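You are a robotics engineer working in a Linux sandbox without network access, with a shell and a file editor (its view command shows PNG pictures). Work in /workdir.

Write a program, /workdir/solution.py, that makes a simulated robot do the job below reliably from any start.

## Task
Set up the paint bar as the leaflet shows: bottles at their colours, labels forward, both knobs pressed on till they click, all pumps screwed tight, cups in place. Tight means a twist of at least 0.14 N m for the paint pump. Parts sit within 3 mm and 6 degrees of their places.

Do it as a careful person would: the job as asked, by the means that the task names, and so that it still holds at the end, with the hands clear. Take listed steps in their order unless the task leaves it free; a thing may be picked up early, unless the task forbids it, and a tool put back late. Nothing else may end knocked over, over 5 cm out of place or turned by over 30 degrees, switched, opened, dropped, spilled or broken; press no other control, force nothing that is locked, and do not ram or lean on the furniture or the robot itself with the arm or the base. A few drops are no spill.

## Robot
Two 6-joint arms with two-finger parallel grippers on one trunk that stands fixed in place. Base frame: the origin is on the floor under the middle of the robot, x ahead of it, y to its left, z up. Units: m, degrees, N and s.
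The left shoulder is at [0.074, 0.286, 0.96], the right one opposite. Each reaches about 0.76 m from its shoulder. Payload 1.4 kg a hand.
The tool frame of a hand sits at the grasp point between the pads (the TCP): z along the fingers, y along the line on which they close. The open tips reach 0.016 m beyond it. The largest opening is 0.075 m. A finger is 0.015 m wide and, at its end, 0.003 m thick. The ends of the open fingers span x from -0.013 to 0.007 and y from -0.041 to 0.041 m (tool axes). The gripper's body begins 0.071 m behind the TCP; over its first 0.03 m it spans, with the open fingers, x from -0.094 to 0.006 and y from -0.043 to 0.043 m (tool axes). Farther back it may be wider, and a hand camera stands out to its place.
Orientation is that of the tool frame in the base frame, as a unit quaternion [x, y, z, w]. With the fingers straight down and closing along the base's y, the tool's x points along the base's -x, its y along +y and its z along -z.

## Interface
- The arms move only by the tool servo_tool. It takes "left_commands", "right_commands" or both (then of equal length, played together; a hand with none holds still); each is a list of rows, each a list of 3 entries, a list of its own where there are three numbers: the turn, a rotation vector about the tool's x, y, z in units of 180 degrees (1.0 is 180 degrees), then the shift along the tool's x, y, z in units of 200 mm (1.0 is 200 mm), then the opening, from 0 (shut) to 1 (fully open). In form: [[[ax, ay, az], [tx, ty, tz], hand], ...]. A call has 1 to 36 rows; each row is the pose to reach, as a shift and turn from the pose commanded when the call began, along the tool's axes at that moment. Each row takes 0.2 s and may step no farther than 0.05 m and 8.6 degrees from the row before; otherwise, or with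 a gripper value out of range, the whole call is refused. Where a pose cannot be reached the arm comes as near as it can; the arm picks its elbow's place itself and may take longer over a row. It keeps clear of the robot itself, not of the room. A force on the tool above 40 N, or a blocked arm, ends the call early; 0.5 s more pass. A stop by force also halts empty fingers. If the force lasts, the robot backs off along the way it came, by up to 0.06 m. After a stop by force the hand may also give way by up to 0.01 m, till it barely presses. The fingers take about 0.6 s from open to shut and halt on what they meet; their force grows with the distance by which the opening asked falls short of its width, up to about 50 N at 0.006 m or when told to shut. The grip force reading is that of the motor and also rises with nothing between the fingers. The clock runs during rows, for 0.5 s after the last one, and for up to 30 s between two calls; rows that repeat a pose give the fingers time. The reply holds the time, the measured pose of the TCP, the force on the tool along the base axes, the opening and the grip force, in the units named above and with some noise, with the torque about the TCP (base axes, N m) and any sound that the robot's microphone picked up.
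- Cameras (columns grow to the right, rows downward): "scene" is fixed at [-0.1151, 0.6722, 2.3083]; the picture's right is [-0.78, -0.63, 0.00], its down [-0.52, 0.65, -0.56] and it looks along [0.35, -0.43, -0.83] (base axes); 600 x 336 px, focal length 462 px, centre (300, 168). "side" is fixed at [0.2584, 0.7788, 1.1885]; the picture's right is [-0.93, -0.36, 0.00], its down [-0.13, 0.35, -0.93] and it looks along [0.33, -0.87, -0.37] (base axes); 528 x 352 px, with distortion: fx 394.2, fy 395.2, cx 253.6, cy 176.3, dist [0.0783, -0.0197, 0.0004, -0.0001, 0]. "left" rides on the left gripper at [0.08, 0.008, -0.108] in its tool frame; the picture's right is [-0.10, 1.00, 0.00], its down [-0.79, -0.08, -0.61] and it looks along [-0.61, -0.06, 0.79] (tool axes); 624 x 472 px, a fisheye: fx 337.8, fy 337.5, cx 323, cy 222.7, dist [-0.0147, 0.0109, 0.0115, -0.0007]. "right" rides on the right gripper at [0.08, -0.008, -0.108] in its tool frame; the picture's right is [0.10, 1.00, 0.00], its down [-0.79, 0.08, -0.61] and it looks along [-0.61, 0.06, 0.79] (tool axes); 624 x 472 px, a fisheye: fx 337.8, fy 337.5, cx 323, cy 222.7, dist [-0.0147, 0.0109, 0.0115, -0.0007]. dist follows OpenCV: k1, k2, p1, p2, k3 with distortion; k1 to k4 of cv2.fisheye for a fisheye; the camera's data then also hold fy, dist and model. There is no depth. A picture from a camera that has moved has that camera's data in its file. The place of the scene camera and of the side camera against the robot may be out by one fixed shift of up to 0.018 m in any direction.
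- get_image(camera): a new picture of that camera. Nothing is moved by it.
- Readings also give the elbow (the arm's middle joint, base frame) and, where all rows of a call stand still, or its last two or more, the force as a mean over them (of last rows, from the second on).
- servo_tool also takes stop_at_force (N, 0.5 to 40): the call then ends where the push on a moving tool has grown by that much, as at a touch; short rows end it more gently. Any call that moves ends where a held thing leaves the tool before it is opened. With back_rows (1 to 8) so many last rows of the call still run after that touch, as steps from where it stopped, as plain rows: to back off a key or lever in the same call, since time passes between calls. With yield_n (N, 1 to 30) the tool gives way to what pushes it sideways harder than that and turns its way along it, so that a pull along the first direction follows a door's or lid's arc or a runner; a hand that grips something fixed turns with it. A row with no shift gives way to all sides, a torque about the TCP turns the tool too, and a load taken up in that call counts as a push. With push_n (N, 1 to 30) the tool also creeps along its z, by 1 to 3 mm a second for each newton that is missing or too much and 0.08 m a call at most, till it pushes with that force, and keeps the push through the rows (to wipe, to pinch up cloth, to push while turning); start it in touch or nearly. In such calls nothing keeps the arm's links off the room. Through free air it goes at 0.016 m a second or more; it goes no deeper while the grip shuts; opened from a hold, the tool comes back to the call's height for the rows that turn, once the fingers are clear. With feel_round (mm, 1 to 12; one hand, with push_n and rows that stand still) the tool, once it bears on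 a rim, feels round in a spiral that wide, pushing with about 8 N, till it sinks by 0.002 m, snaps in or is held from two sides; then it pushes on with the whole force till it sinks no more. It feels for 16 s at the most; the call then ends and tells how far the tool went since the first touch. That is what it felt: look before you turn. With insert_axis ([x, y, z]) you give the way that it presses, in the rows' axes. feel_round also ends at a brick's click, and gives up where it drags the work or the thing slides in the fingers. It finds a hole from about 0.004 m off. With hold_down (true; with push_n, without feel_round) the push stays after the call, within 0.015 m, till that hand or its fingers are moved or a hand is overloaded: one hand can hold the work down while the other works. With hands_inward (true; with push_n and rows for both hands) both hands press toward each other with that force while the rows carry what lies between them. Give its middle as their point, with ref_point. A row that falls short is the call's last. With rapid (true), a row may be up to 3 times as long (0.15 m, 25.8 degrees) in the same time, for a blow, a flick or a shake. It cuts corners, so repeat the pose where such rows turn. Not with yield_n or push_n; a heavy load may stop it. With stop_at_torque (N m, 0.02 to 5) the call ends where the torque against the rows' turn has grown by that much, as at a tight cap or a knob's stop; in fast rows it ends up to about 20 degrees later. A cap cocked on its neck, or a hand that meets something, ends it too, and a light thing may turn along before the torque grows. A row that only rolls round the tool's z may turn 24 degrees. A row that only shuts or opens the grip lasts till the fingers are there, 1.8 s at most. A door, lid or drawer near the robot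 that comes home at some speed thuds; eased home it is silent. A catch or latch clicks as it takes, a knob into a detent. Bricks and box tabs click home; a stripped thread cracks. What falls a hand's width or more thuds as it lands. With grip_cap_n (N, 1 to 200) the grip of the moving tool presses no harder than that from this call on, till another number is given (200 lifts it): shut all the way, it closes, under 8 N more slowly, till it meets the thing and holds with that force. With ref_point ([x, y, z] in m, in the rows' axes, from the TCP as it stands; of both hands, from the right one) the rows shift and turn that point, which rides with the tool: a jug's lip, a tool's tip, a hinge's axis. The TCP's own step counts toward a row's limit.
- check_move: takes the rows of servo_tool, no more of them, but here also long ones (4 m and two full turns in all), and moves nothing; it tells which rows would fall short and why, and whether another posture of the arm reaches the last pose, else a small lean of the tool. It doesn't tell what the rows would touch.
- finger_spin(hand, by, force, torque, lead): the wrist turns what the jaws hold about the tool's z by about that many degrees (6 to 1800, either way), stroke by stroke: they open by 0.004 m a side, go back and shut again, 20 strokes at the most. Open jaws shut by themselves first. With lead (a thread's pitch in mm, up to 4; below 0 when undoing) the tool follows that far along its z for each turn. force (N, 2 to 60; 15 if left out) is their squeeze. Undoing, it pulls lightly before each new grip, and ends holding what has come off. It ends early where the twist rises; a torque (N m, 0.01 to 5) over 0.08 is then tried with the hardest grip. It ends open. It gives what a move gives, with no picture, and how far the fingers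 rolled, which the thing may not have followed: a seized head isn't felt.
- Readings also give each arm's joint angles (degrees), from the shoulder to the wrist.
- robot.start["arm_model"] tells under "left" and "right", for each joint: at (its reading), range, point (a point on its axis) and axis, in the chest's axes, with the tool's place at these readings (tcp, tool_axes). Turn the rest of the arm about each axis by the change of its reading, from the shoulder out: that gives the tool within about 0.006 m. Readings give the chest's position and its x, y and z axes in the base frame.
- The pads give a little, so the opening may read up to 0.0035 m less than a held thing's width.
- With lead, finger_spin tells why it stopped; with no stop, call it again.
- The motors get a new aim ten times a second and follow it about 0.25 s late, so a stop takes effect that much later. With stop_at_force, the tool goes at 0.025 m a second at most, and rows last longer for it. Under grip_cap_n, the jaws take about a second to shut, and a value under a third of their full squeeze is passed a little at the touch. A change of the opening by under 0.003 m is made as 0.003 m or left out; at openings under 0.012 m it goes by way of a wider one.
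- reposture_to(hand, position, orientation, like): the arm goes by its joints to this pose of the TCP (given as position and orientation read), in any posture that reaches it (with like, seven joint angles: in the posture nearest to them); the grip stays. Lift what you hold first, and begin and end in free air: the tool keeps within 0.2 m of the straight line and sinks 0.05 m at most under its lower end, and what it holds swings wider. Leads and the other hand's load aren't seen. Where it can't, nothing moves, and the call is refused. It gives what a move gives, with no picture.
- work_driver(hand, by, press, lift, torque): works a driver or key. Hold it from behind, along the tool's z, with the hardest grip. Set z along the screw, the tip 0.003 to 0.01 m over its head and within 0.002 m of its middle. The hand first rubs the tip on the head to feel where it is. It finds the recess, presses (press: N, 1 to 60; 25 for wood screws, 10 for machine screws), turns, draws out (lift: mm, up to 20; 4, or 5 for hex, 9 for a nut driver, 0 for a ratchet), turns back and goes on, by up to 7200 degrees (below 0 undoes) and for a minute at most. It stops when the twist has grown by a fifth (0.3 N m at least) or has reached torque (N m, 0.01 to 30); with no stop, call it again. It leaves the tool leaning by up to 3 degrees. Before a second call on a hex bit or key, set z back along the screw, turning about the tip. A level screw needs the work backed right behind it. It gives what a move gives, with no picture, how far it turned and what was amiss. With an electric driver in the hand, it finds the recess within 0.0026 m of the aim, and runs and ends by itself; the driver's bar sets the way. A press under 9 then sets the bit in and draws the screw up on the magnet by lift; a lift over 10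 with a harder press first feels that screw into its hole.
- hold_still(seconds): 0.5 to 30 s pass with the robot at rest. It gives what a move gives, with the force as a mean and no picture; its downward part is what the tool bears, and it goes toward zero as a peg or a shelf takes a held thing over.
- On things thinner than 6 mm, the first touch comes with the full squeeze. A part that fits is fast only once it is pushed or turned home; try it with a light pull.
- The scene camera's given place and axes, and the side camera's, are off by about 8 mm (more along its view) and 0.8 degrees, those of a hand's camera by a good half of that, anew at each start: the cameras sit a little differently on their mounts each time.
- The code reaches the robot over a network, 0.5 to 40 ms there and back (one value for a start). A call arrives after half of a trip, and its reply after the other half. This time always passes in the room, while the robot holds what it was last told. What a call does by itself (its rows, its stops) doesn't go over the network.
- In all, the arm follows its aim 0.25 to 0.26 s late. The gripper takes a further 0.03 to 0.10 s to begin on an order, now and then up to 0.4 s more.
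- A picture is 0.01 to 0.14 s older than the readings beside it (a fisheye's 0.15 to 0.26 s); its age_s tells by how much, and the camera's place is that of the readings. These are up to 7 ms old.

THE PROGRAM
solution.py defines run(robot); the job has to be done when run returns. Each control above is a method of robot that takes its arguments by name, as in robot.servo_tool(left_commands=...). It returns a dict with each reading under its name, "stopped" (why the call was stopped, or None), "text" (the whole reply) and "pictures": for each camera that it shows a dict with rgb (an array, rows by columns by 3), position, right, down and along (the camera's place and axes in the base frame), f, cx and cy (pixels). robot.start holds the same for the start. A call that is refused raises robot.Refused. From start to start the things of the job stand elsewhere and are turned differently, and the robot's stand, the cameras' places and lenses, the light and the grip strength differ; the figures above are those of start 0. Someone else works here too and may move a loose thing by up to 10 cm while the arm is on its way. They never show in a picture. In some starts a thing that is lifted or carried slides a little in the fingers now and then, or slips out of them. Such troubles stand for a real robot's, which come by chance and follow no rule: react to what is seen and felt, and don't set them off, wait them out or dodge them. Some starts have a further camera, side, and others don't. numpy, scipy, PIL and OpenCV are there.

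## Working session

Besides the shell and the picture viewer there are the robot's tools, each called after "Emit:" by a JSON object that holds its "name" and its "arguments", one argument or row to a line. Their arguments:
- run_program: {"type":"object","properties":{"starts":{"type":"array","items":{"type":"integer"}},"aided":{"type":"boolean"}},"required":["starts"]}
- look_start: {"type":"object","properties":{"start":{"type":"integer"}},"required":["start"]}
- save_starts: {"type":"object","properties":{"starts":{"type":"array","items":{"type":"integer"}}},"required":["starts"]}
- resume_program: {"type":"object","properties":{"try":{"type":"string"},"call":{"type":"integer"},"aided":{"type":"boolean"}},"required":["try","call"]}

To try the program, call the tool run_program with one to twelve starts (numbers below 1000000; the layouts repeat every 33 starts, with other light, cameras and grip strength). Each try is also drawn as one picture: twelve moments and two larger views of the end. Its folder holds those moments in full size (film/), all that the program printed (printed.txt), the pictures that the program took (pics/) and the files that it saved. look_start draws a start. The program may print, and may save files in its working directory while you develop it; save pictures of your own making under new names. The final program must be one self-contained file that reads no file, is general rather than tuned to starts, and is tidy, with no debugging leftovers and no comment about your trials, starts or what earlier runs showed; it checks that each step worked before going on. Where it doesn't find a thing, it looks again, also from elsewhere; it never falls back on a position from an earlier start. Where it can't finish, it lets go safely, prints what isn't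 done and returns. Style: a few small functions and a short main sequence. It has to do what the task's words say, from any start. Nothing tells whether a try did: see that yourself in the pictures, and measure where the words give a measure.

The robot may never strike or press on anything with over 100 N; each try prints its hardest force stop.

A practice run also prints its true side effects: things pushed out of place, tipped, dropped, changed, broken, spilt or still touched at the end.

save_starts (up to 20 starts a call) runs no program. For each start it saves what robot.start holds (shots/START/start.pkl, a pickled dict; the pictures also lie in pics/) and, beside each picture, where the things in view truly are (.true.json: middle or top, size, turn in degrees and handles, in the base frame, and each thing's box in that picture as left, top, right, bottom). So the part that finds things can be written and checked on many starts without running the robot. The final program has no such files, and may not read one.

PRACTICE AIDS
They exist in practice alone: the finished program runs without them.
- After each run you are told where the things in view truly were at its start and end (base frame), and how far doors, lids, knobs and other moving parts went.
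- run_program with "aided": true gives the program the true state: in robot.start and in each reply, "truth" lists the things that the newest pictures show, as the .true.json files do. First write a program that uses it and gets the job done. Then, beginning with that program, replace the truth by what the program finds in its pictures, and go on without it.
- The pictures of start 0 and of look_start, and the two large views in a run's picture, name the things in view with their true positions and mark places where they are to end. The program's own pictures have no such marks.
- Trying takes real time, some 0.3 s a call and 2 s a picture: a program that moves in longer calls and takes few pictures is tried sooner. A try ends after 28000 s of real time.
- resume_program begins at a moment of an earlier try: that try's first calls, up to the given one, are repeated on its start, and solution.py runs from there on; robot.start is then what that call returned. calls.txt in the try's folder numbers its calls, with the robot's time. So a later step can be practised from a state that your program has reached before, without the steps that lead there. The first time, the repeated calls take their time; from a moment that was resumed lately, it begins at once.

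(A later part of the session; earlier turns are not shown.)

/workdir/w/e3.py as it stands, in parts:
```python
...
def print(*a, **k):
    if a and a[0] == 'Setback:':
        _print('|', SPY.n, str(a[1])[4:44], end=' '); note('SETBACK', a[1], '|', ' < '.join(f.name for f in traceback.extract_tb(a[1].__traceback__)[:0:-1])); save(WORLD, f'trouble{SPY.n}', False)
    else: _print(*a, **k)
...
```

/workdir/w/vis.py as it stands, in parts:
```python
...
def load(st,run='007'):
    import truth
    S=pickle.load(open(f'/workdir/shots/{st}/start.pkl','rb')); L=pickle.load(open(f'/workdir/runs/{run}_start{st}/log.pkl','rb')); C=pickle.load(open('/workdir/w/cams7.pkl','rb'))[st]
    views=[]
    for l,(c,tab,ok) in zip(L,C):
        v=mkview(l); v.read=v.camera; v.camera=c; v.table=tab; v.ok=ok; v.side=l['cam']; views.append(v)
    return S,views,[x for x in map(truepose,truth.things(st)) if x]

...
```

View /workdir/runs/027_start103/film.png

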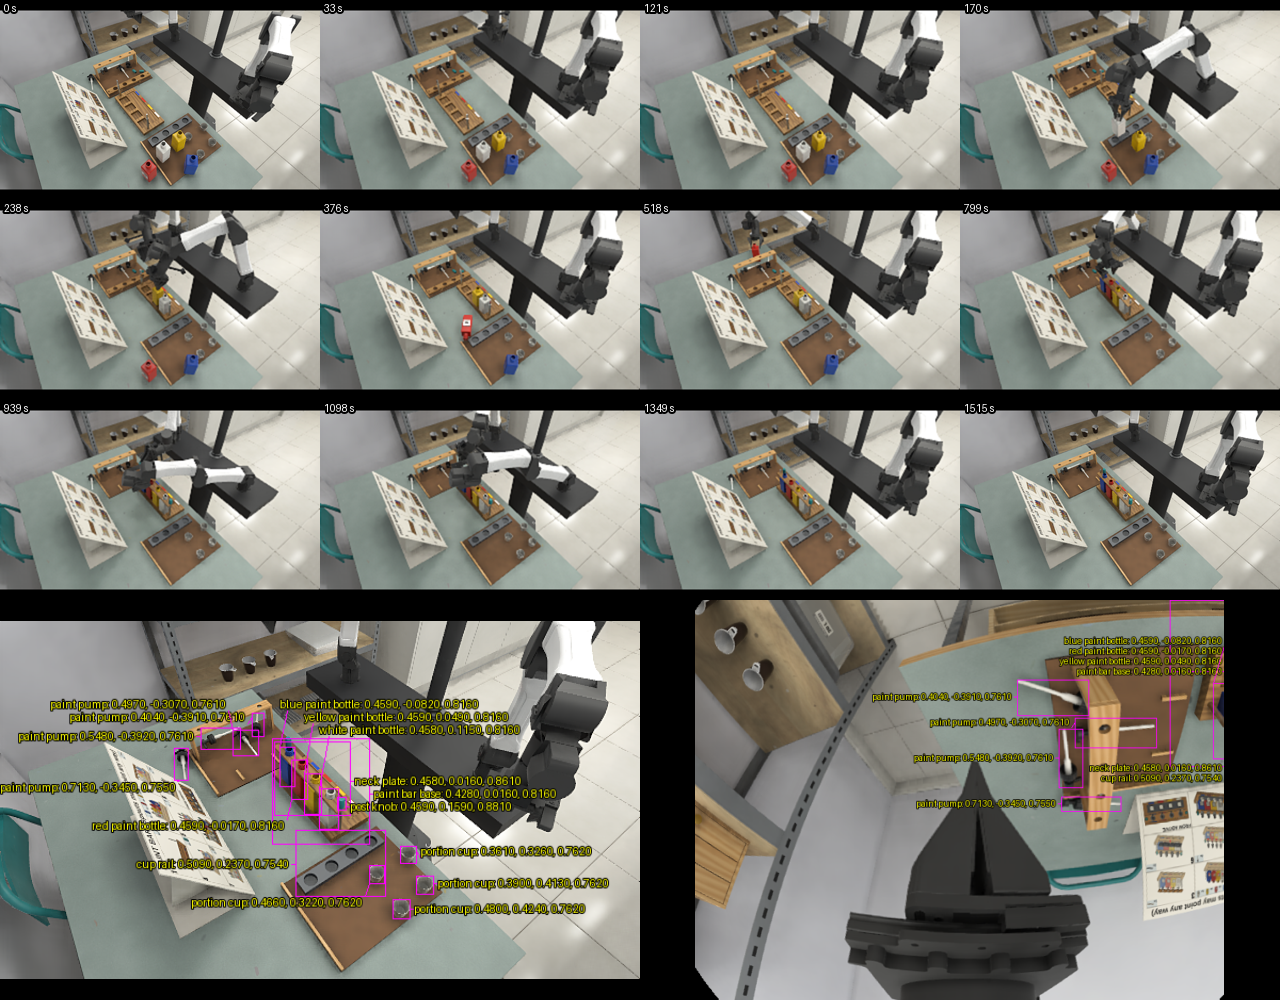

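```bash
cd /workdir/w; cat > t100.py <<'EOF'
# surveys in a final-build run: long runs of (travel, pause, picture)
import sys, json, glob, numpy as np
for d in sys.argv[1:]:
    L=[l.split() for l in open(f'../runs/{d}/calls.txt')]
    P={int(f.split('/')[-1].split('_')[0]):f for f in glob.glob(f'../runs/{d}/pics/*.json') if not f.split('/')[-1].startswith('000')}
    ks=sorted(P); calls=[int(l[0]) for l in L if l[3]=='get_image']
    J=[json.load(open(P[k])) for k in ks]
    z=np.array([j['position'][2] for j in J]); out=[]; i=0
    while i<len(z):
        j=i
        while j<len(z) and z[j]>1.06: j+=1
        if j-i>=8: out.append('pic%d-%d(call%d,t%s)'%(ks[i],ks[j-1],calls[i] if i<len(calls) else -1,L[calls[i]-1][1] if i<len(calls) else ''))
        i=j+1
    print(d,len(ks),len(calls),ks[:3],out)
EOF
python t100.py 027_start10{0,1,2,3,4,5,7,9} | cut -c1-900; cat ../src/55_arm.py
```

```text
027_start100 282 282 [6, 9, 13] ['pic6-58(call5,t6.8)', 'pic69-106(call59,t88.0)', 'pic195-226(call169,t223.4)']
027_start101 290 290 [6, 9, 13] ['pic6-58(call5,t7.0)', 'pic1181-1228(call1118,t1570.8)']
027_start102 717 717 [6, 9, 13] ['pic6-58(call5,t6.1)', 'pic365-413(call327,t449.2)', 'pic486-538(call440,t701.2)', 'pic650-680(call598,t1018.1)', 'pic1754-1801(call1684,t2645.7)', 'pic1877-1912(call1805,t2900.5)', 'pic2253-2300(call2177,t3561.7)', 'pic2493-2539(call2415,t3961.2)', 'pic2592-2638(call2513,t4174.4)', 'pic2691-2722(call2611,t4381.1)', 'pic2790-2836(call2709,t4588.5)', 'pic2890-2937(call2809,t4789.2)', 'pic2994-3044(call2912,t5006.2)', 'pic3113-3141(call3030,t5234.7)', 'pic3220-3248(call3136,t5465.9)']
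027_start103 315 315 [6, 9, 13] ['pic6-58(call5,t6.0)', 'pic245-294(call215,t304.4)', 'pic336-385(call300,t429.9)', 'pic557-593(call512,t692.5)', 'pic754-775(call703,t951.6)', 'pic813-861(call761,t1015.4)', 'pic981-1029(call926,t1198.2)', 'pic1038-1086(call982,t1262.3)', 'pic1095-1143(call1038,t1325.0)', 'pic1209-1241(call1150,t1452.6)']
027_start104 322 322 [6, 9, 13] ['pic6-58(call5,t6.0)', 'pic1114-1162(call1053,t1441.2)']
027_start105 308 308 [6, 9, 13] ['pic6-58(call5,t5.8)', 'pic459-508(call418,t550.8)', 'pic797-832(call744,t1011.1)']
027_start107 291 291 [6, 9, 13] ['pic6-58(call5,t6.9)', 'pic1074-1122(call1014,t1460.3)']
027_start109 286 286 [6, 9, 13] ['pic6-58(call5,t6.0)', 'pic1151-1199(call1089,t1546.0)']
# ---------------------------------------------------------------- driving an arm

WIDEST = 0.075
BACK_OFF = at(z=-0.04)


class Trouble(Exception):
    """A step went wrong; it may be tried again."""


class NoWay(Trouble):
    """A move was not begun."""


def read_tool(reply, side):
    return pose(Rotation.from_quat(reply[side + "_orientation"]).as_matrix(), reply[side + "_position"])


def read_camera(picture):
    return pose(np.transpose([picture["right"], picture["down"], picture["along"]]), picture["position"])


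# The joints are springs (N m per radian) with friction: each trails its order by a slack that builds up over a short way.
# The shoulder's slack grows with the weight on it.
STIFFNESS = np.array([80, 80, 75, 10.5, 10, 10])
SLACK, SLACK_GAIN = rad([0.24, 0.2, 0.45, 0.42, 0.32, 0.34]), rad([0, 0.045, 0, 0, 0, 0])
SLACK_WAY = rad([0.25, 0.08, 0.07, 0.11, 0.19, 0.15])


def trail(slack, move, most):
    full = most * np.sign(move)
    return full + (slack - full) * np.exp(-abs(move) / SLACK_WAY)


class Arm:
    """Poses are true poses in the room; q are joint angles as the arm reads them.
    The order last given is q plus the slack, the flex under the load's weight and the press, and a trim."""

    def __init__(self, robot, belief, side):
        self.robot, self.side, self.opening, self.tables, self.heard = robot, side, WIDEST, [], []
        self.load, self.hold, self.stops = None, None, np.zeros((0, 6))
        reading = read_tool(robot.start, side)
        self.mount = inv(reading) @ read_camera(robot.start["pictures"][side])
        self.joints = Joints(belief, side, inverse(side, reading))
        self.camera = Frame(belief, self.joints, self.mount, spread(0.3, 4))
        self.order, self.slack, self.trim = self.joints.q, np.zeros(6), np.zeros(6)
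        self.read(robot.start)

    @property
    def pose(self):
        return self.joints.pose

    def as_held(self):
        """The grip on the load as it is seen to be."""
        grip = self.hold.copy()
        grip["pose"] = inv(self.load.local)
        return grip

    def read(self, reply):
        self.reply, self.width = reply, reply[self.side + "_width"]
        self.force = np.array(reply.get(self.side + "_mean force", reply[self.side + "_contact_force"]))
        self.joints.stand_at(inverse(self.side, read_tool(reply, self.side)))
        self.heard.append(str(reply.get("heard")))

    def balls(self, q=None, width=None):
        q, width = self.joints.q if q is None else q, self.width if width is None else width
        centres, radii = arm_balls(self.side, q + self.joints.bias, width)
        return apply(self.joints.foot, centres), radii

    def flex(self, qs, push=None, spot=None):
        """How far the orders must lead the joints to bear the load, and to push with a force at a spot of the tool."""
        axes, points, tools = chain(self.side, qs)
        middle = apply(self.load.local, self.load.shape.centre) if self.load else np.zeros(3)
        forces = [(middle, UP * self.load.kind.weight if self.load else 0 * UP), (middle if spot is None else spot, 0 * UP if push is None else push)]
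        return sum(np.cross(axes, apply(tools, where)[..., None, :] - points) @ force for where, force in forces) / STIFFNESS

    def most_slack(self, q):
        return SLACK + SLACK_GAIN * abs(weight_torques(self.side, q))

    def twist(self, point):
        """The torque on the hand about an upright axis through a point."""
        return self.reply[self.side + "_ft_torque"][2] + np.cross(self.pose[:3, 3] - point, self.force)[2]

    def play(self, orders, **options):
        """Runs one row for each order."""
        steps = inv(forward(self.side, self.order)) @ forward(self.side, orders)
        rows = [[(rotvec(step) / np.pi).tolist(), (step[:3, 3] / 0.2).tolist(), self.opening / WIDEST] for step in steps]
        try:
            self.read(self.robot.servo_tool(**{self.side + "_commands": rows}, **options))
        except self.robot.Refused as refusal:
            raise Trouble(f"a move was refused ({refusal})") from None
        self.order = orders[-1]
        if self.reply["stopped"]:
            self.take_stop(self.reply["stopped"])

    def take_stop(self, reason):
        """A stop sets the order to the place reached. It is harmless if the arm only lagged at the end of a long reach."""
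        q, aim = self.joints.q, self.order - self.slack - self.trim - self.flex(self.order)
        sag = self.flex(q) * ("left the tool" not in reason)
        self.slack, self.trim = -np.clip(sag, -self.most_slack(q), self.most_slack(q)), np.zeros(6)
        self.order = q + sag + self.slack
        if "blocked" not in reason or norm(gap(*forward(self.side, [q, aim]))[3:]) > 0.05 or norm(self.force) > 12:
            raise Trouble(f"the {self.side} arm was {reason}")

    def pause(self, rows=1, **options):
        self.play([self.order] * rows, **options)

    def reaches(self, qs):
        return self.joints.room(qs) > min(-rad(1.5), self.joints.room(self.joints.q) - 0.01)

    def follow(self, path, pace=0.04, push=None, spot=None):
        """Goes along a dense path, at most the pace (m) a row, starting and stopping gently.
        With a push (N) it is in touch with something; else it goes through free air."""
        if not self.reaches(path).all():
            raise Trouble(f"the {self.side} arm cannot reach")
        while len(path):
            slacks, most = [self.slack], self.most_slack(path[-1])
            for move in np.diff(np.r_[[self.joints.q], path], axis=0):
                slacks.append(trail(slacks[-1], move, most))
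            orders = np.r_[[self.order], path + slacks[1:] + self.flex(path, push, spot) + self.trim]
            steps = gap(*forward(self.side, [orders[:-1], orders[1:]]))
            way = np.r_[0, np.cumsum(np.maximum(norm(steps[:, :3], axis=1) / min(rad(8), 4 * pace), norm(steps[:, 3:], axis=1) / pace) + 1e-9)]
            end = max(np.searchsorted(way, 22, "right") - 1, 1)
            time = np.linspace(0, 1, min(int(1.3 * way[end]) + 2, 35))[1:]
            marks = way[end] * (time - 0.3 * np.sin(2 * np.pi * time) / (2 * np.pi))
            self.slack = slacks[end]
            rows = np.transpose([np.interp(np.r_[0, marks, way[end]], way, joint) for joint in orders.T])
            self.play(rows[1:])
            if push is None and not self.reply["stopped"]:
                self.review(rows, path[end - 1])
            path = path[end:]

    def review(self, rows, aim):
        """After rows meant for free air: goes back along them if the arm has met something, else learns from them."""
        weight, q = self.load.kind.weight if self.load else 0.0, self.joints.q
        short = norm(gap(*forward(self.side, [q, aim]))[3:])
        resisted = (norm(self.force + UP * weight) - weight / 2) * (short > 0.004)
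        if resisted > (3.8 if short > 0.018 else 7):
            self.play(rows[max(norm(rows - q, axis=1).argmin() - 2, 0):][::-1])
            raise Trouble(f"the {self.side} arm has met something")
        if resisted < 4.5:
            self.learn(aim - q, self.most_slack(q))

    def learn(self, short, most):
        """Puts down what a move fell short by to slack, then to trim, and the rest to a misjudged order."""
        slack = np.clip(self.slack + 0.77 * short, -most, most)
        trim, bound = self.trim + short + self.slack - slack, most + 0.4 * abs(self.flex(self.joints.q))
        self.slack, self.trim = slack, np.clip(trim, -bound, bound)
        self.order = self.order + self.trim - trim

    def line(self, T):
        """The path on which the tool goes straight to a pose."""
        step = gap(self.pose, T)
        return self.joints.solve(between(self.pose, T, np.linspace(0, 1, int(100 * norm(step[3:]) + 30 * norm(step[:3])) + 2)[1:]))

    def glide(self, T, pace=0.02, push=None, spot=None):
        self.follow(self.line(T), pace, push, spot)

    def glide_towards(self, T, pace=0.02):
        """Goes as far as the joints allow."""
        path = self.line(T)
        self.follow(path[np.logical_and.accumulate(self.reaches(path))], pace)

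    def back_off(self):
        self.glide_towards(self.pose @ BACK_OFF)

    def miss(self, aim, point=(0, 0, 0)):
        """How far this point of the tool is from where the pose puts it; the height matters less."""
        return norm((apply(aim, point) - apply(self.pose, point)) * (1, 1, 0.55)) + 0.02 * norm(gap(self.pose, aim)[:3])

    def settle(self, aim, within, tries, point=(0, 0, 0)):
        for _ in range(tries):
            if self.miss(aim, point) > within:
                self.glide(aim)

    def grip(self, opening, force=200):
        self.opening = np.clip(opening, 0, WIDEST)
        self.pause(grip_cap_n=force)

    def snap(self, picture=None):
        """A view of the hand's camera."""
        if picture is None:
            self.pause()
            picture = self.robot.get_image(camera=self.side)["pictures"][self.side]
            self.joints.stand_at(inverse(self.side, read_camera(picture) @ inv(self.mount)))
        view = View(picture, self.width, self.camera.local)
        if len(self.tables) < 9:
            self.tables.append(table_colour(view.rgb))
        view.arm, view.q, view.lag, view.camera = self, self.joints.q, self.joints.lag, self.camera.pose
        view.table = np.median(self.tables, 0)
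        return view
```

```bash
cd /workdir; cat src/70_planning.py src/75_looking.py
```

```text
# ---------------------------------------------------------------- planning

Plan = namedtuple("Plan", "cost arm grip place")
NO_PLAN = Plan(np.inf, None, None, None)


def strain(arm, qs):
    """A cost for coming near the joints' ends, and for leaning far out."""
    room = arm.joints.room(qs)
    return np.where(room > rad(3), 0.12 / np.maximum(room, 0.01) + 2 * np.maximum(qs[..., 1] - rad(48), 0), np.inf)


def tightness(arm, solids, qs, widths):
    """A cost for coming near the solids; the finger tips may come nearest. The narrowest ways are a last resort."""
    centres, radii = arm.balls(qs, widths)
    allowance = np.minimum(0.002 + 0.11 * norm(centres[..., :1, :] - centres, axis=-1), 0.018)
    allowance[..., len(FINGER_BALLS):2 * len(FINGER_BALLS)] = allowance[..., :len(FINGER_BALLS)]
    share = (clearance(solids, centres, radii) / allowance).min(-1)
    return np.where(share > 0.15, 1 / np.clip(share, 0.15, 2) + 5 * (share < 0.4), np.inf)


def rate(world, arm, thing, places, grips, lift, enough=150):
    """What it costs to take or put the thing at each place with each grip: (places, grips). The lift is a height or a shift.
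    The likeliest grips are rated first, till enough good ones are found."""
    tools, solids, lift = places[:, None] @ grips["pose"], world.obstacles(thing, *world.arms), lift if np.ndim(lift) else UP * lift
    widths = np.stack([grips[key] for key in ("opening", "opening", "width", "width")], 1)

    def postures(pairs):
        T = tools[tuple(pairs.T)]
        return arm.joints.solve(np.stack([T, T @ BACK_OFF, shifted(T, lift), shifted(T, lift / 2)], 1))

    outermost = hand_balls(grips["opening"])[:, OUTERMOST]
    lowest = ((outermost[..., :3] * tools[..., None, 2, :3]).sum(-1) - outermost[..., 3]).min(-1) + tools[..., 2, 3]
    pairs = np.argwhere((lowest > TABLE) & (arm.joints.room(arm.joints.solve(tools)) > 0))
    qs, (strains, rated) = postures(pairs), np.full((2, len(places), len(grips)), np.inf)
    strains[tuple(pairs.T)] = strain(arm, qs).max(-1) + np.where(abs(qs - qs[:, :1]).max((-1, -2)) < 1, 0, np.inf)
    pairs = np.stack(np.broadcast_arrays(np.arange(len(places)), np.argsort(strains + grips["cost"], 1).T), -1).reshape(-1, 2)
    pairs = pairs[np.isfinite(strains[tuple(pairs.T)])]
    for _ in range(20):
        part, pairs = np.split(pairs[(rated < 6).sum(1)[pairs[:, 0]] < max(enough / len(places), 4)], [300])
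        if len(part):
            rated[tuple(part.T)] = strains[tuple(part.T)] + tightness(arm, solids, postures(part), widths[part[:, 1]]).max(-1)
    return rated


def pick_lift(thing):
    """The shift by which a thing is first raised: a pump that hangs or leans is drawn out along its tube."""
    if thing.name == "pump" and lean(thing.pose) < 1:
        return 0.125 * thing.pose[:3, 2]
    return UP * (0.01 if thing.name in ("pump", "knob") else 0.03)


def own_costs(world, grips):
    """After a setback chance has a say, so that the same grip is not tried over and over."""
    return grips["cost"] + 0.7 * min(world.setbacks, 3) * world.rng.random(len(grips))


def taking_costs(world, arm, thing, grips):
    """Grips cost more if they swing the thing down onto the table, or are like those already tried in this step."""
    taken = as_taken(grips)
    swung = thing.pose @ taken["pose"] @ inv(grips["pose"])
    sunk = TABLE - (swung[:, 2, :3] @ thing.shape.skin[::7].T).min(1) - swung[:, 2, 3]
    tried = sum(norm((thing.pose @ grips["pose"] - tool)[:, :3] * (1, 1, 1, 20), axis=(1, 2)) < 0.7 for tool in world.tried)
    return rate(world, arm, thing, thing.pose[None], taken, pick_lift(thing))[0] + own_costs(world, grips) + 150 * sunk.clip(0) + 2.5 * tried


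def ways_to_lay(thing, strict):
    """How a thing may be put down. One that lies keeps the same side up.
    A pump lies with its spout aside, but unless this is strict, it may be laid so that it rolls over."""
    roll = np.arctan2(thing.pose[2, 1], -thing.pose[2, 0])
    if thing.name == "pump":
        return lying(0) @ at(yaw=rad([-61, 61, np.sign(roll) * np.clip(abs(deg(roll)), 61, 120)] if strict else np.arange(61, 300, 17)))
    if lean(thing.pose) < 0.5:
        return np.array([group[0] for group in thing.kind.rests])
    rolls = at(yaw=[np.round(roll / rad(90)) * rad(90) if thing.name in COLOURS else roll]) if lean(thing.pose) < 2.5 else turns(4)
    return np.concatenate([group[0] @ rolls for group in thing.kind.rests + thing.kind.fallen[:1]])


def free_places(world, thing, keep_out=(), strict=True, count=1500, tries=15000):
    """Random poses in which the thing could rest on the table or a tray, well clear of the others."""
    rng, shape, middle, rests = world.rng, thing.shape, world.base.pose[1, 3], ways_to_lay(thing, strict)
    yaws = np.where(rng.random(tries) < 0.25, rng.choice((0, np.pi), tries), rng.uniform(-np.pi, np.pi, tries))
    places = at(world.edge + rng.uniform(0.04, 0.32, tries), middle + rng.uniform(-0.5, 0.5, tries), 0, yaws) @ rng.choice(rests, tries)
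    skins = apply(places, shape.skin[::1 + len(shape.skin) // 40])
    floors = world.floor(np.concatenate([skins + (x, y, 0) for x, y in ((0.012, 0.012), (-0.012, -0.012))], 1))
    level = (np.ptp(floors, axis=1) == 0) & (skins[..., 0].min(1) > world.edge + 0.02) & (abs(skins[..., 1] - middle).max(1) < 0.52)
    places = shifted(places[level], np.outer(floors[level, 0] - apply(places[level], shape.skin)[..., 2].min(1), UP))
    solids = world.solids(thing, *world.arms, *world.named("left tray", "right tray"))
    return places[clearance([*solids, *keep_out], apply(places, shape.skin[::1 + len(shape.skin) // 60])).min(1) > 0.018][:count]


def best_of(costs, count):
    return np.argsort(costs)[:min(count, np.isfinite(costs).sum())]


def assorted(world, costs, count):
    """So many of the cheaper choices, but not all alike."""
    return best_of(costs + np.where(costs > np.sort(costs)[:count // 3].max(), world.rng.uniform(0, 2.5, len(costs)), 0), count)


def plans(world, thing, places, lift, final):
    """The best way to bring the thing to each of the places in one go."""
    found = [Plan(np.inf, None, None, place) for place in places]
    for arm in world.arms:
        grips = GRIPS[thing.name][GRIPS[thing.name]["final"] >= final]
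        taking = taking_costs(world, arm, thing, grips)
        if len(some := assorted(world, taking, 150 if final else 45)):
            costs = rate(world, arm, thing, places, grips[some], lift) + taking[some]
            found = [Plan(row.min(), arm, grips[some[row.argmin()]], old.place) if row.min() < old.cost else old
                     for row, old in zip(costs, found)]
    return found


def prospects(world, thing, places, goals, lift, final):
    """What it would cost to bring the thing to a goal from each of the places. A poor place counts by how like a good one it is."""
    onward, grips = np.full(len(places), 20.0), GRIPS[thing.name][GRIPS[thing.name]["final"] >= final]
    for arm in world.arms:
        putting = rate(world, arm, thing, goals, grips, lift, 1500).min(0) + grips["cost"]
        if len(some := assorted(world, putting, 300)) > 2:
            onward = np.minimum(onward, np.sort(rate(world, arm, thing, places, grips[some], 0.03) + putting[some], 1)[:, 2])
    poses = (places[:, :3] * (1, 0, 3, 10)).reshape(len(places), -1)
    return np.minimum(onward, (onward + 6 + cdist(poses, poses)).min(1))


def plan_move(world, thing, seats, lift, fair):
    """The best way to bring the thing to one of its seats or, if that costs more than is fair, to a place from
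    which it can get there. Tells also whether it is the former."""
    direct = min(plans(world, thing, seats, lift, True), key=lambda plan: plan.cost)
    if direct.cost < fair:
        return direct, True
    free = free_places(world, thing)
    steps = sorted(plans(world, thing, free, 0.03, False), key=lambda plan: (not plan.arm, plan.cost > 7))
    steps = steps[:240] + steps[240:][-80:]
    if not any(plan.arm for plan in steps):
        return direct, True
    places, standing = np.array([plan.place for plan in steps]), free[lean(free) < 0.5]
    totals = prospects(world, thing, places, seats[::1 + len(seats) // 12], lift, True)
    if thing.name in TOPPLING and lean(thing.pose) > 0.5 and len(standing):
        totals = np.minimum(totals, 3 + prospects(world, thing, places, standing[:40], 0.03, False))
    totals += [max(plan.cost / 2, 1.5 * plan.cost - 7) for plan in steps]
    return (direct, True) if direct.cost < totals.min() + 1 else (steps[totals.argmin()], False)


def plan_stroke(world, thing, grips, way, lift):
    """The grip with which the thing can be moved farthest along a way from where it is, and that part of the way."""
    best = NO_PLAN
    for arm in world.arms:
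        some = grips[assorted(world, rate(world, arm, thing, thing.pose[None], grips, lift)[0] + grips["cost"], 60)]
        shut = some.copy()
        shut["opening"] = some["width"]
        ending, passing = (rate(world, arm, thing, way, each, 0.01, np.inf) for each in (some, shut))
        passing[1:][abs(np.diff(arm.joints.solve(way[:, None] @ some["pose"]), axis=0)).max(-1) > 0.4] = np.inf
        fits = np.logical_and.accumulate(passing < 4) & (ending < 4)
        costs = np.where(fits, np.arange(len(way))[::-1, None] + own_costs(world, some) + ending + ending[0], np.inf)[1:]
        if costs.size and costs.min() < best.cost:
            last, grip = np.unravel_index(costs.argmin(), costs.shape)
            best = Plan(costs.min(), arm, some[grip], way[:last + 2])
    return best


class Router:
    """Finds a way for an arm between two postures, by straight legs between a few stops; with a load, in the given grip."""

    def __init__(self, world, arm, ends, load, grip):
        self.arm, self.rng, self.solids = arm, world.rng, world.obstacles(arm, load)
        self.ends, self.edge, self.load, self.grip = np.array(ends), world.edge, load, grip
        self.level = load and load.name not in ("knob", "pump") and lean(self.carried(self.ends)).max() < 0.5
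        self.end_centres, radii = self.balls(self.ends)
        self.end_room = clearance(self.solids, self.end_centres, radii)

    def carried(self, qs):
        return self.arm.joints.place(qs) @ inv(self.grip["pose"])

    def upright(self, qs):
        """The nearest joint readings at which the load does not lean."""
        axis = self.carried(qs)[..., :3, 2]
        turn = unit(np.cross(axis, UP)) * np.arccos(np.clip(axis[..., 2:], -1, 1))
        return self.arm.joints.solve(nudged(self.arm.joints.place(qs), np.concatenate([turn, 0 * turn], -1)))

    def balls(self, qs):
        if not self.load:
            return self.arm.balls(qs)
        (centres, radii), skin = self.arm.balls(qs, self.grip["width"]), self.load.shape.skin[::1 + len(self.load.shape.skin) // 90]
        return np.concatenate([centres, apply(self.carried(qs), skin)], 1), np.r_[radii, 0 * skin[:, 0]]

    def free(self, qs):
        """Whether the postures keep a margin, which may shrink towards what the two ends have."""
        centres, radii = self.balls(qs)
        near_ends = np.minimum(0.7 * self.end_room, self.end_room - 0.002) + 7 * self.margin * norm(centres[:, None] - self.end_centres, axis=-1)
        fits = (clearance(self.solids, centres, radii) > np.minimum(near_ends.min(1), self.margin)).all(1)
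        return fits & (self.arm.joints.room(qs) > min(rad(1), self.arm.joints.room(self.ends).min() - 0.01))

    def leg(self, a, b):
        path = np.linspace(a, b, int(abs(b - a) @ (30, 30, 22, 14, 10, 8)) + 3)
        if self.level:
            level, shares = self.upright(path), np.linspace(0, 1, len(path))[:, None]
            path = level + (1 - shares) * (a - level[0]) + shares * (b - level[-1])
        if abs(np.diff(path, axis=0)).max() < 0.25 and self.free(path[::4]).all() and self.free(path).all():
            return path[1:]

    def stops(self, count):
        """The two ends, postures raised and drawn back from them, such postures at random in between, and the arm's last stops."""
        def raised(qs, up, back):
            tools = self.arm.joints.place(qs)
            inward = unit((shoulder(self.arm.side) - tools[:, :3, 3]) * (1, 1, 0))
            return shifted(tools, UP * up + inward * back)

        near = [raised(self.ends, up, back) for up in (0.04, 0.08, 0.13) for back in (0, up / 2)]
        near += [self.arm.joints.place(self.ends) @ at(z=-back) for back in (0.04, 0.09)]
        near += [shifted(raised(self.ends, 0.015, 0), aside) for aside in self.rng.normal(size=(count // 12, 3)) * (0.06, 0.06, 0)]
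        shares, scatter, up, back = self.rng.uniform((-0.3, 0.02, -0.05, -0.05), (1.3, 0.6, 0.28, 0.15), (count, 1, 4)).transpose(2, 0, 1)
        drawn = self.ends[0] + shares.clip(0, 1) * (self.ends[1] - self.ends[0]) + self.rng.normal(size=(count, 6)) * scatter ** 2
        qs = np.r_[self.arm.joints.solve(np.concatenate([*near, raised(drawn, up.clip(0), back.clip(0))])), self.arm.stops]
        qs = self.upright(qs) if self.level else qs
        return np.r_[self.ends, qs[self.free(qs)]]

    def risks(self, qs):
        """A load is best carried low, and over the table."""
        if not self.load:
            return np.zeros(len(qs))
        x, _, z = apply(self.carried(qs), self.load.shape.centre).T
        return 10 * (z - z[:2].min()).clip(0) + 40 * (self.edge + 0.04 - x).clip(0)

    def route(self):
        for count, self.margin, power in ((30, 0.022, 1.1), (120, 0.018, 1.4), (180, 0.011, 2), (360, 0.006, 2)):
            stops, legs = self.stops(max(count, 120) if self.load else count), {}
            lengths = cdist(*[stops * (3, 3, 2, 1.5, 1, 1)] * 2) ** power * (1 + np.add.outer(*[self.risks(stops)] * 2)) + 0.6
            for _ in range(4 * max(count, len(stops))):
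                before, way = dijkstra(lengths, indices=1, return_predecessors=True)[1], [0]
                while before[way[-1]] >= 0:
                    way.append(before[way[-1]])
                pairs = list(zip(way, way[1:]))
                for pair in pairs:
                    if pair not in legs:
                        legs[pair] = self.leg(*stops[list(pair)])
                    if legs[pair] is None:
                        lengths[pair] = np.inf
                        lengths[[k for k in pair if k > 1]] *= 1.04
                        lengths = np.maximum(lengths, lengths.T)
                        break
                else:
                    if pairs:
                        self.arm.stops = np.r_[stops[way[1:-1]], self.arm.stops][:12]
                        return [legs[pair] for pair in pairs]
                    break


def leaves_room(world, arm, qs, other_qs):
    """Whether the postures keep clear of the room and of the other arm in its postures, truly and as the robot reads them."""
    other = world.other(arm)
    truly = [(Balls(*other.balls(q)), np.eye(4)) for q in other_qs] + world.obstacles(*world.arms)
    read = [(Balls(*arm_balls(other.side, q, other.width)), np.eye(4)) for q in other_qs]
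    return np.minimum(clearance(truly, *arm.balls(qs)), clearance(read, *arm_balls(arm.side, qs, arm.width))).min(1) > 0.026


def viewpoints(world, arm, points, solids, liking, other_qs):
    """Joint readings from which the arm's camera sees the points well, the best first.
    liking(sights, distances) gives a cost for the directions and lengths of the lines of sight."""
    azimuth, tilt, roll, distance = grid(rad(np.arange(0, 360, 20)), rad([0, 20, 40, 60]), rad(np.arange(-90, 91, 45)), (0.17, 0.22, 0.28, 0.36))
    tools = tool_pose(np.zeros(3), azimuth, tilt, roll)
    sights = tools[:, :3, :3] @ unit(np.array([-0.25, 0, 1]))
    eyes = points.mean(0) - distance[:, None] * sights
    qs = arm.joints.solve(shifted(tools, eyes - apply(tools, arm.camera.local[:3, 3])))
    costs = 0.3 * strain(arm, qs) + liking(sights, distance) + 0.05 * norm(qs - arm.joints.q, axis=1)
    some = best_of(costs, 400)
    some = some[leaves_room(world, arm, qs[some], [world.other(arm).joints.q, *other_qs])][:40]
    hidden = np.array([1 - unhidden(eyes[k], points, solids).mean() for k in some])
    return qs[some[np.argsort(costs[some] + 4 * hidden)]]


# ---------------------------------------------------------------- getting about and looking

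# Postures from which the hands' cameras survey the table: azimuth, reach, height, tilt, roll. The last is for rest.
SURVEY = ((10, 0.27, 1.03, 14, -10), (-20, 0.27, 1.03, 14, 10), (-50, 0.27, 1.03, 14, -35), (-50, 0.4, 1.04, 25, -10),
          (-20, 0.4, 1.04, 25, -35), (10, 0.4, 1.04, 25, 25), (40, 0.4, 1.04, 25, 55), (40, 0.27, 1.03, 14, 20))


def posture(arm, azimuth, reach, height, tilt, roll):
    azimuth, roll = SIDES[arm.side] * rad([azimuth, roll])
    p = shoulder(arm.side) * (1, 1, 0) + (reach * np.cos(azimuth), reach * np.sin(azimuth), height)
    return inverse(arm.side, tool_pose(p, azimuth, rad(tilt), roll))


def travel(world, arm, goal):
    if abs(goal - arm.joints.q).max() < 0.02:
        return
    legs = Router(world, arm, (arm.joints.q, goal), arm.load, arm.load and arm.as_held()).route()
    if legs is None:
        raise NoWay(f"the {arm.side} arm finds no free way")
    for leg in legs:
        arm.follow(leg)


def park(world, *arms):
    for arm in arms:
        if not arm.load:
            travel(world, arm, posture(arm, *SURVEY[-1]))


def set_fingers(world, arm, opening):
    """Opens or shuts the empty fingers, away from anything that they might touch."""
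    if abs(opening - arm.opening) > 0.001:
        widths = np.linspace(arm.width, opening, 5)
        if clearance(world.obstacles(arm), *arm.balls(np.tile(arm.joints.q, (5, 1)), widths)).min() < 0.01:
            park(world, arm)
        arm.grip(opening)


def tour(world, arm):
    """Views of the table from the survey's postures, each time somewhat others."""
    set_fingers(world, arm, WIDEST)
    views = []
    for stop in SURVEY:
        varied = posture(arm, *stop + world.rng.uniform((-12, -0.02, -0.04, 0, -25), (12, 0.08, 0, 9, 25)))
        usual = not world.base or arm.joints.room(varied) < 0.05 or clearance(world.obstacles(arm), *arm.balls(varied)).min() < 0.02
        if go_to_any(world, arm, [posture(arm, *stop)] if usual else [varied, posture(arm, *stop)]):
            views.append(world.snap(arm))
    park(world, arm)
    return views


def survey(world):
    """Looks the table over and finds the things that are not known. Where one is missing, it looks at the likeliest places from close by."""
    free = [arm for arm in world.arms if not arm.load]
    park(world, *free)
    views = [view for arm in world.arms for view in (tour(world, arm) if arm in free else [world.snap(arm)])]
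    world.find_all(views)
    for _ in range(3):
        if not world.leads:
            return
        for points in world.leads[:6]:
            arm = free[-1] if points[0, 1] < 0 else free[0]
            side = unit(world.rng.normal(size=3) * 0.3 - UP)
            go_to_see(world, arm, points, world.solids(*world.arms), lambda sights, distances: 6 * distances - 2 * sights @ side)
            views.append(world.snap(arm))
            park(world, arm)
        world.find_all(views)


def go_to_any(world, arm, qs):
    """Goes to the first of the postures that it finds a way to. Tells whether it did."""
    for q in qs:
        try:
            travel(world, arm, q)
            return True
        except NoWay:
            continue
    return False


def go_to_see(world, arm, points, solids, liking, other_qs=()):
    go_to_any(world, arm, viewpoints(world, arm, points, solids, liking, other_qs)[:3])


def examine(world, thing):
    """Looks at a thing from close by, from further sides while it is not clear which way round it lies."""
    arm = world.arms[int(thing.middle[1] < 0)]
    park(world, world.other(arm))
    earlier = np.zeros((1, 3))
    for _ in range(4):
        faces = thing.doubtful_faces

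        def liking(sights, distances):
            return 6 * distances + np.maximum(sights @ earlier.T - 0.6, 0).max(1) * 5 + (3 * (sights @ faces.T).min(1) if len(faces) else 0)

        go_to_see(world, arm, apply(thing.pose, thing.shape.skin), world.solids(thing, *world.arms), liking)
        proved = thing in world.look(arm, thing)
        thing.orient()
        earlier = np.r_[earlier, [unit(thing.middle - arm.camera.pose[:3, 3])]]
        if proved and not len(thing.doubtful_faces):
            return


def watch(world, arm, points, tools, earlier):
    """Brings the other arm's camera to where it sees these points across the first one's line of sight and
    across the earlier ones, and leaves the first arm room for these poses."""
    watcher, eyes = world.other(arm), np.array([arm.camera.pose[:3, 3], *earlier])
    taken = unit((points.mean(0) - eyes) * (1, 1, 0.3))

    def liking(sights, distances):
        return 5 * distances + abs(sights @ taken.T) @ np.r_[0.8, np.full(len(earlier), 2)] + 3 * abs(sights[:, 2] + 0.7)

    set_fingers(world, watcher, WIDEST)
    go_to_see(world, watcher, points, world.solids(watcher, arm.load, world.base), liking, arm.joints.solve(tools))
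    return watcher.camera.pose[:3, 3]
```

```bash
cd /workdir/w; cat > cs.py <<'EOF'
# contact sheet: cs.py start:pic:before:after ...
import sys, glob, json, cv2, numpy as np
rows=[]
for a in sys.argv[1:]:
    d,k,b,f=a.split(':'); k,b,f=int(k),int(b),int(f)
    P={int(x.split('/')[-1].split('_')[0]):x for x in glob.glob(f'../runs/{d}/pics/*.png') if not x.split('/')[-1].startswith('000')}
    ks=sorted(P); L=[l.split() for l in open(f'../runs/{d}/calls.txt')]; G=[l for l in L if l[3]=='get_image']
    i=min(range(len(ks)),key=lambda i:abs(ks[i]-k))
    for j in range(i-b,i+f):
        im=cv2.resize(cv2.imread(P[ks[j]]),(312,236),interpolation=cv2.INTER_AREA); p=json.load(open(P[ks[j]][:-3]+'json'))['position']
        for c,t in (((0,0,0),3),((0,255,255),1)): cv2.putText(im,'%s p%d c%s t%s %s'%(d[-3:],ks[j],G[j][0],G[j][1][:-2],P[ks[j]].split('_')[-1][0]),(3,14),0,0.45,c,t); cv2.putText(im,'%.2f %.2f %.2f'%tuple(p),(3,230),0,0.45,c,t)
        rows.append(im)
n=5
while len(rows)%n: rows.append(0*rows[0])
cv2.imwrite('a.png',np.vstack([np.hstack(rows[i:i+n]) for i in range(0,len(rows),n)]))
EOF
python cs.py 027_start100:195:4:1 027_start104:1114:4:1 027_start105:459:4:1 027_start105:797:4:1 027_start107:1074:4:1 027_start109:1151:4:1
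```

```text
(no output)
```

View /workdir/w/a.png

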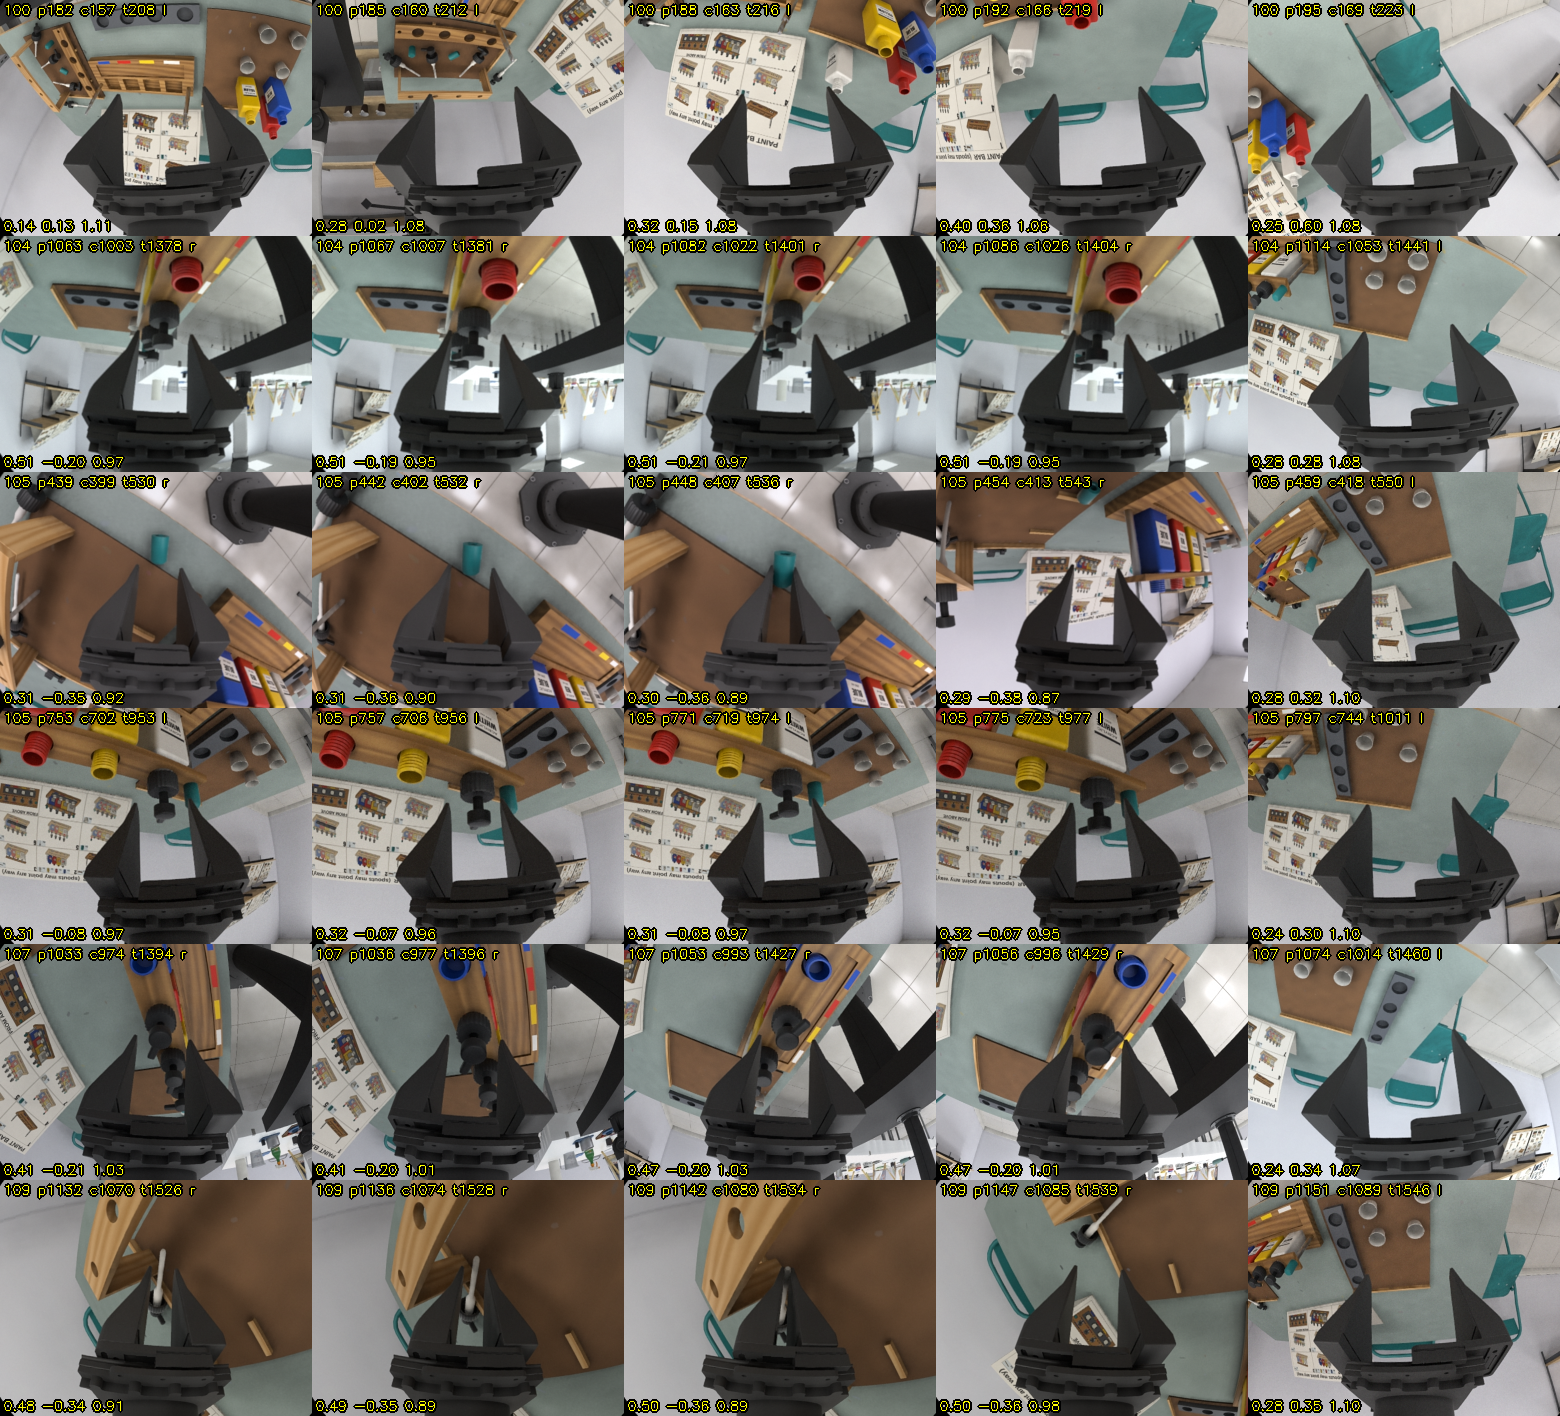

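```bash
cd /workdir/w; python cs.py 027_start102:365:4:1 027_start102:486:4:1 027_start102:2253:6:4 027_start103:245:4:1 027_start103:557:4:1 027_start100:175:7:-2; cat t72.py | head -30; for r in 018 020 021 022 025; do echo $r $(cat ../runs/${r}_*/log.txt | grep SETBACK | grep -c "left the tool") $(cat ../runs/${r}_*/log.txt | grep SETBACK | grep "left the tool" | grep -c "twist_on"); done
```

```text
import glob,re
for f in sorted(glob.glob('/workdir/runs/0[12][0-9]_start*/log.txt')):
    L=open(f,errors='ignore').read().split('\n'); take=None; t0=None; p0=None
    for i,l in enumerate(L):
        if l.startswith('#  take'): take=l.split()[2]+' '+' '.join(l.split()[6:10])
        m=re.match(r'(\d+) t=([\d.]+) .*p=\[([^\]]*)\].* w=([\d.]+)',l)
        if m and 'grip_cap_n' in l and float(m[4])>2: t0=float(m[2]); p0=m[3]; n0=int(m[1])
        if m and 'left the tool' in l:
            nxt=next((x for x in L[i:] if 'SETBACK' in x),'').split('|')[-1].replace('take_stop < play < follow < _f < ','')
            print(f.split('/')[3],m[1],take,'dt %.1f'%(float(m[2])-t0),'from',[round(float(v)) for v in p0.split()],'at',[round(float(v)) for v in m[3].split()],nxt[:50])
018 8 0
020 5 0
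021 6 1
022 2 1
025 4 0
```

View /workdir/w/a.png

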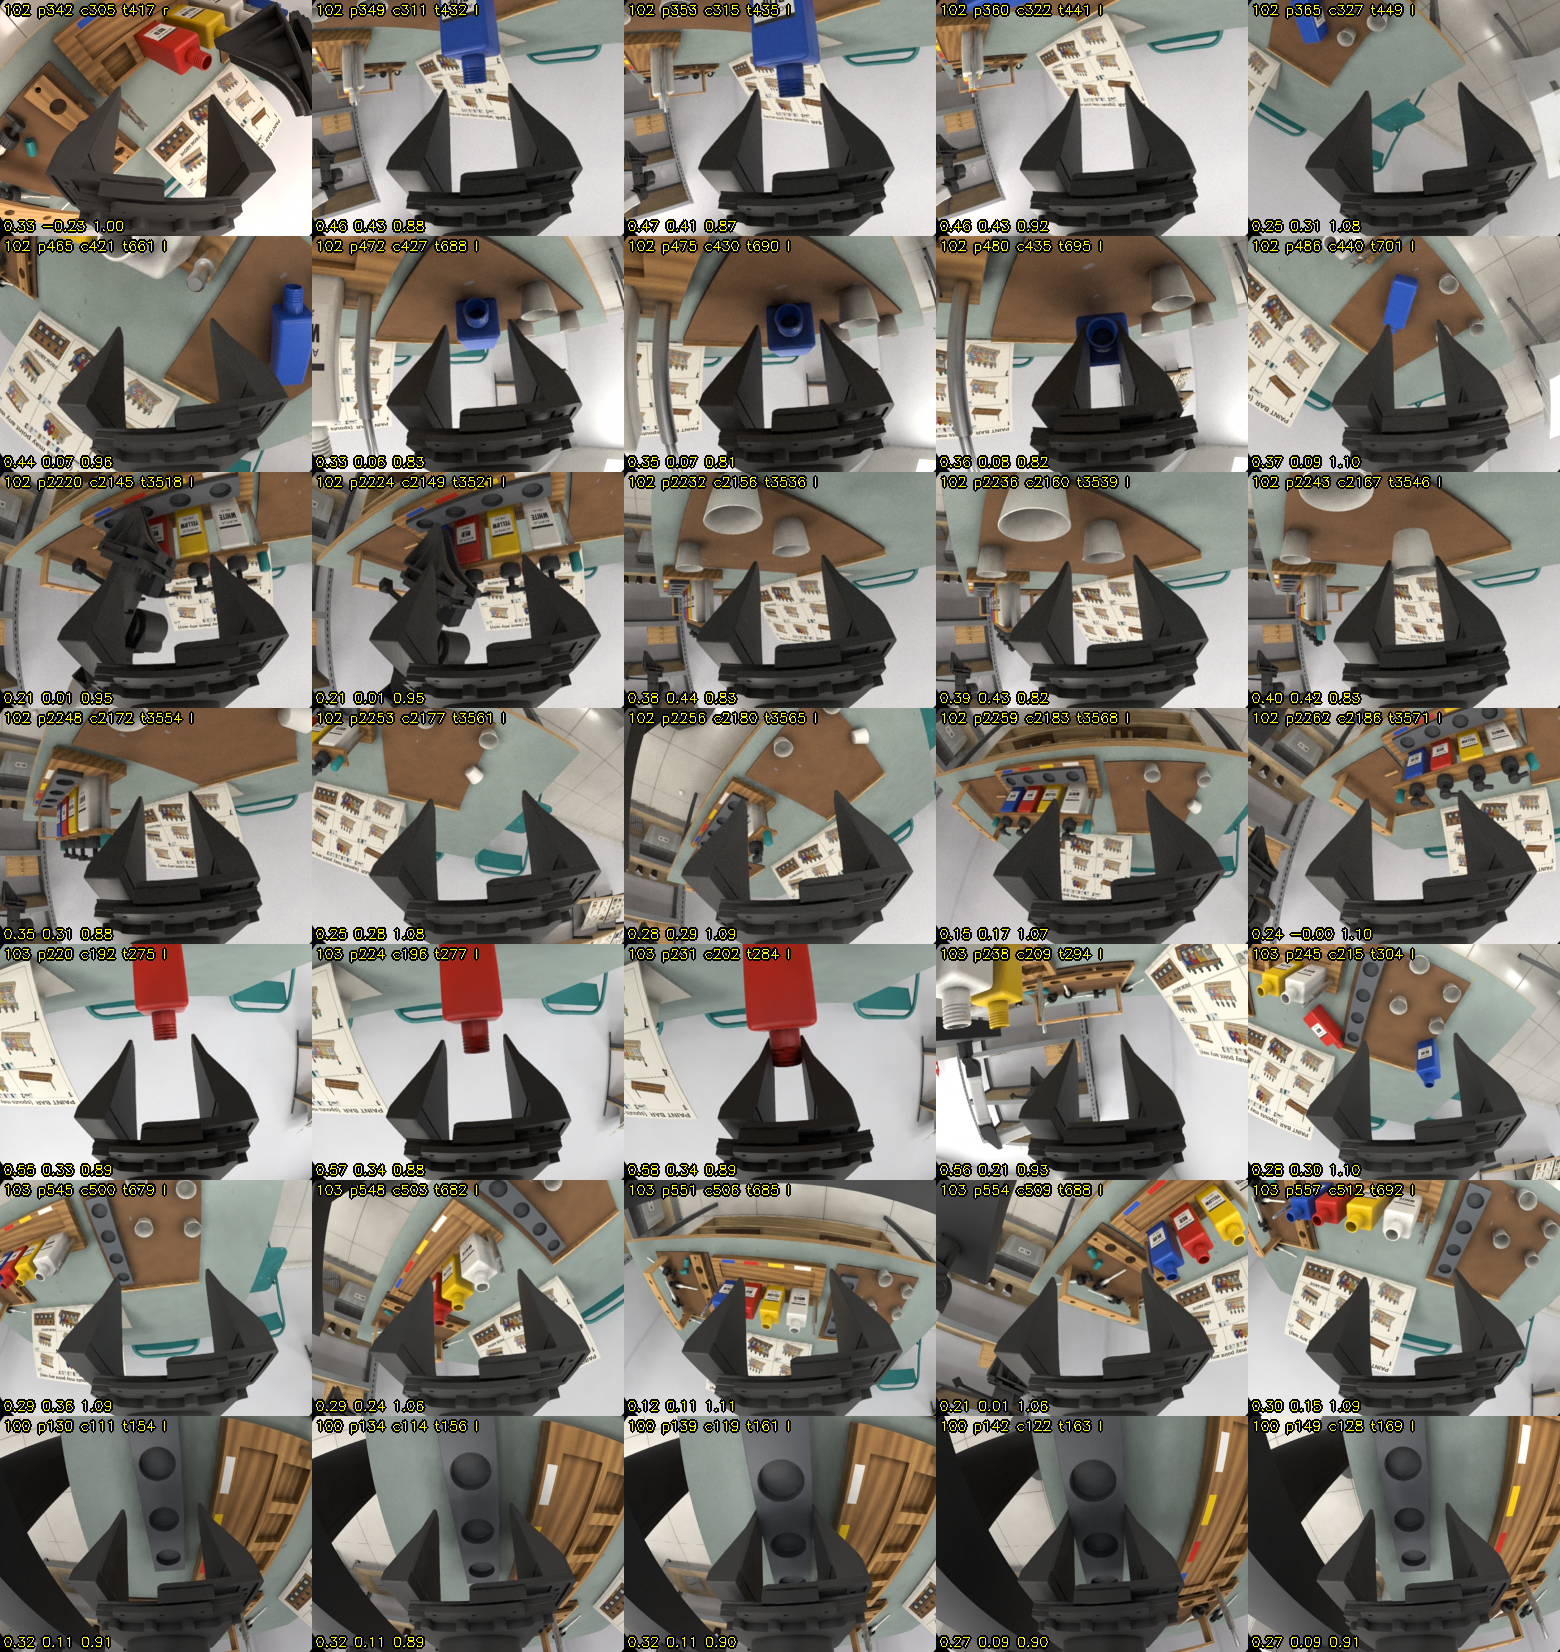

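```bash
cd /workdir/w; python cs.py 027_start102:2253:0:30; sed -n 2165,2178p ../runs/027_start102/calls.txt | tr '\n' ';'
```

```text
2165 3546.2 s servo_tool;2166 3546.9 s servo_tool;2167 3546.9 s get_image;2168 3551.3 s servo_tool;2169 3552.3 s servo_tool;2170 3553.6 s servo_tool;2171 3554.4 s servo_tool;2172 3554.4 s get_image;2173 3557.8 s servo_tool;2174 3558.8 s servo_tool;2175 3560.9 s servo_tool;2176 3561.7 s servo_tool;2177 3561.7 s get_image;2178 3564.9 s servo_tool;
```

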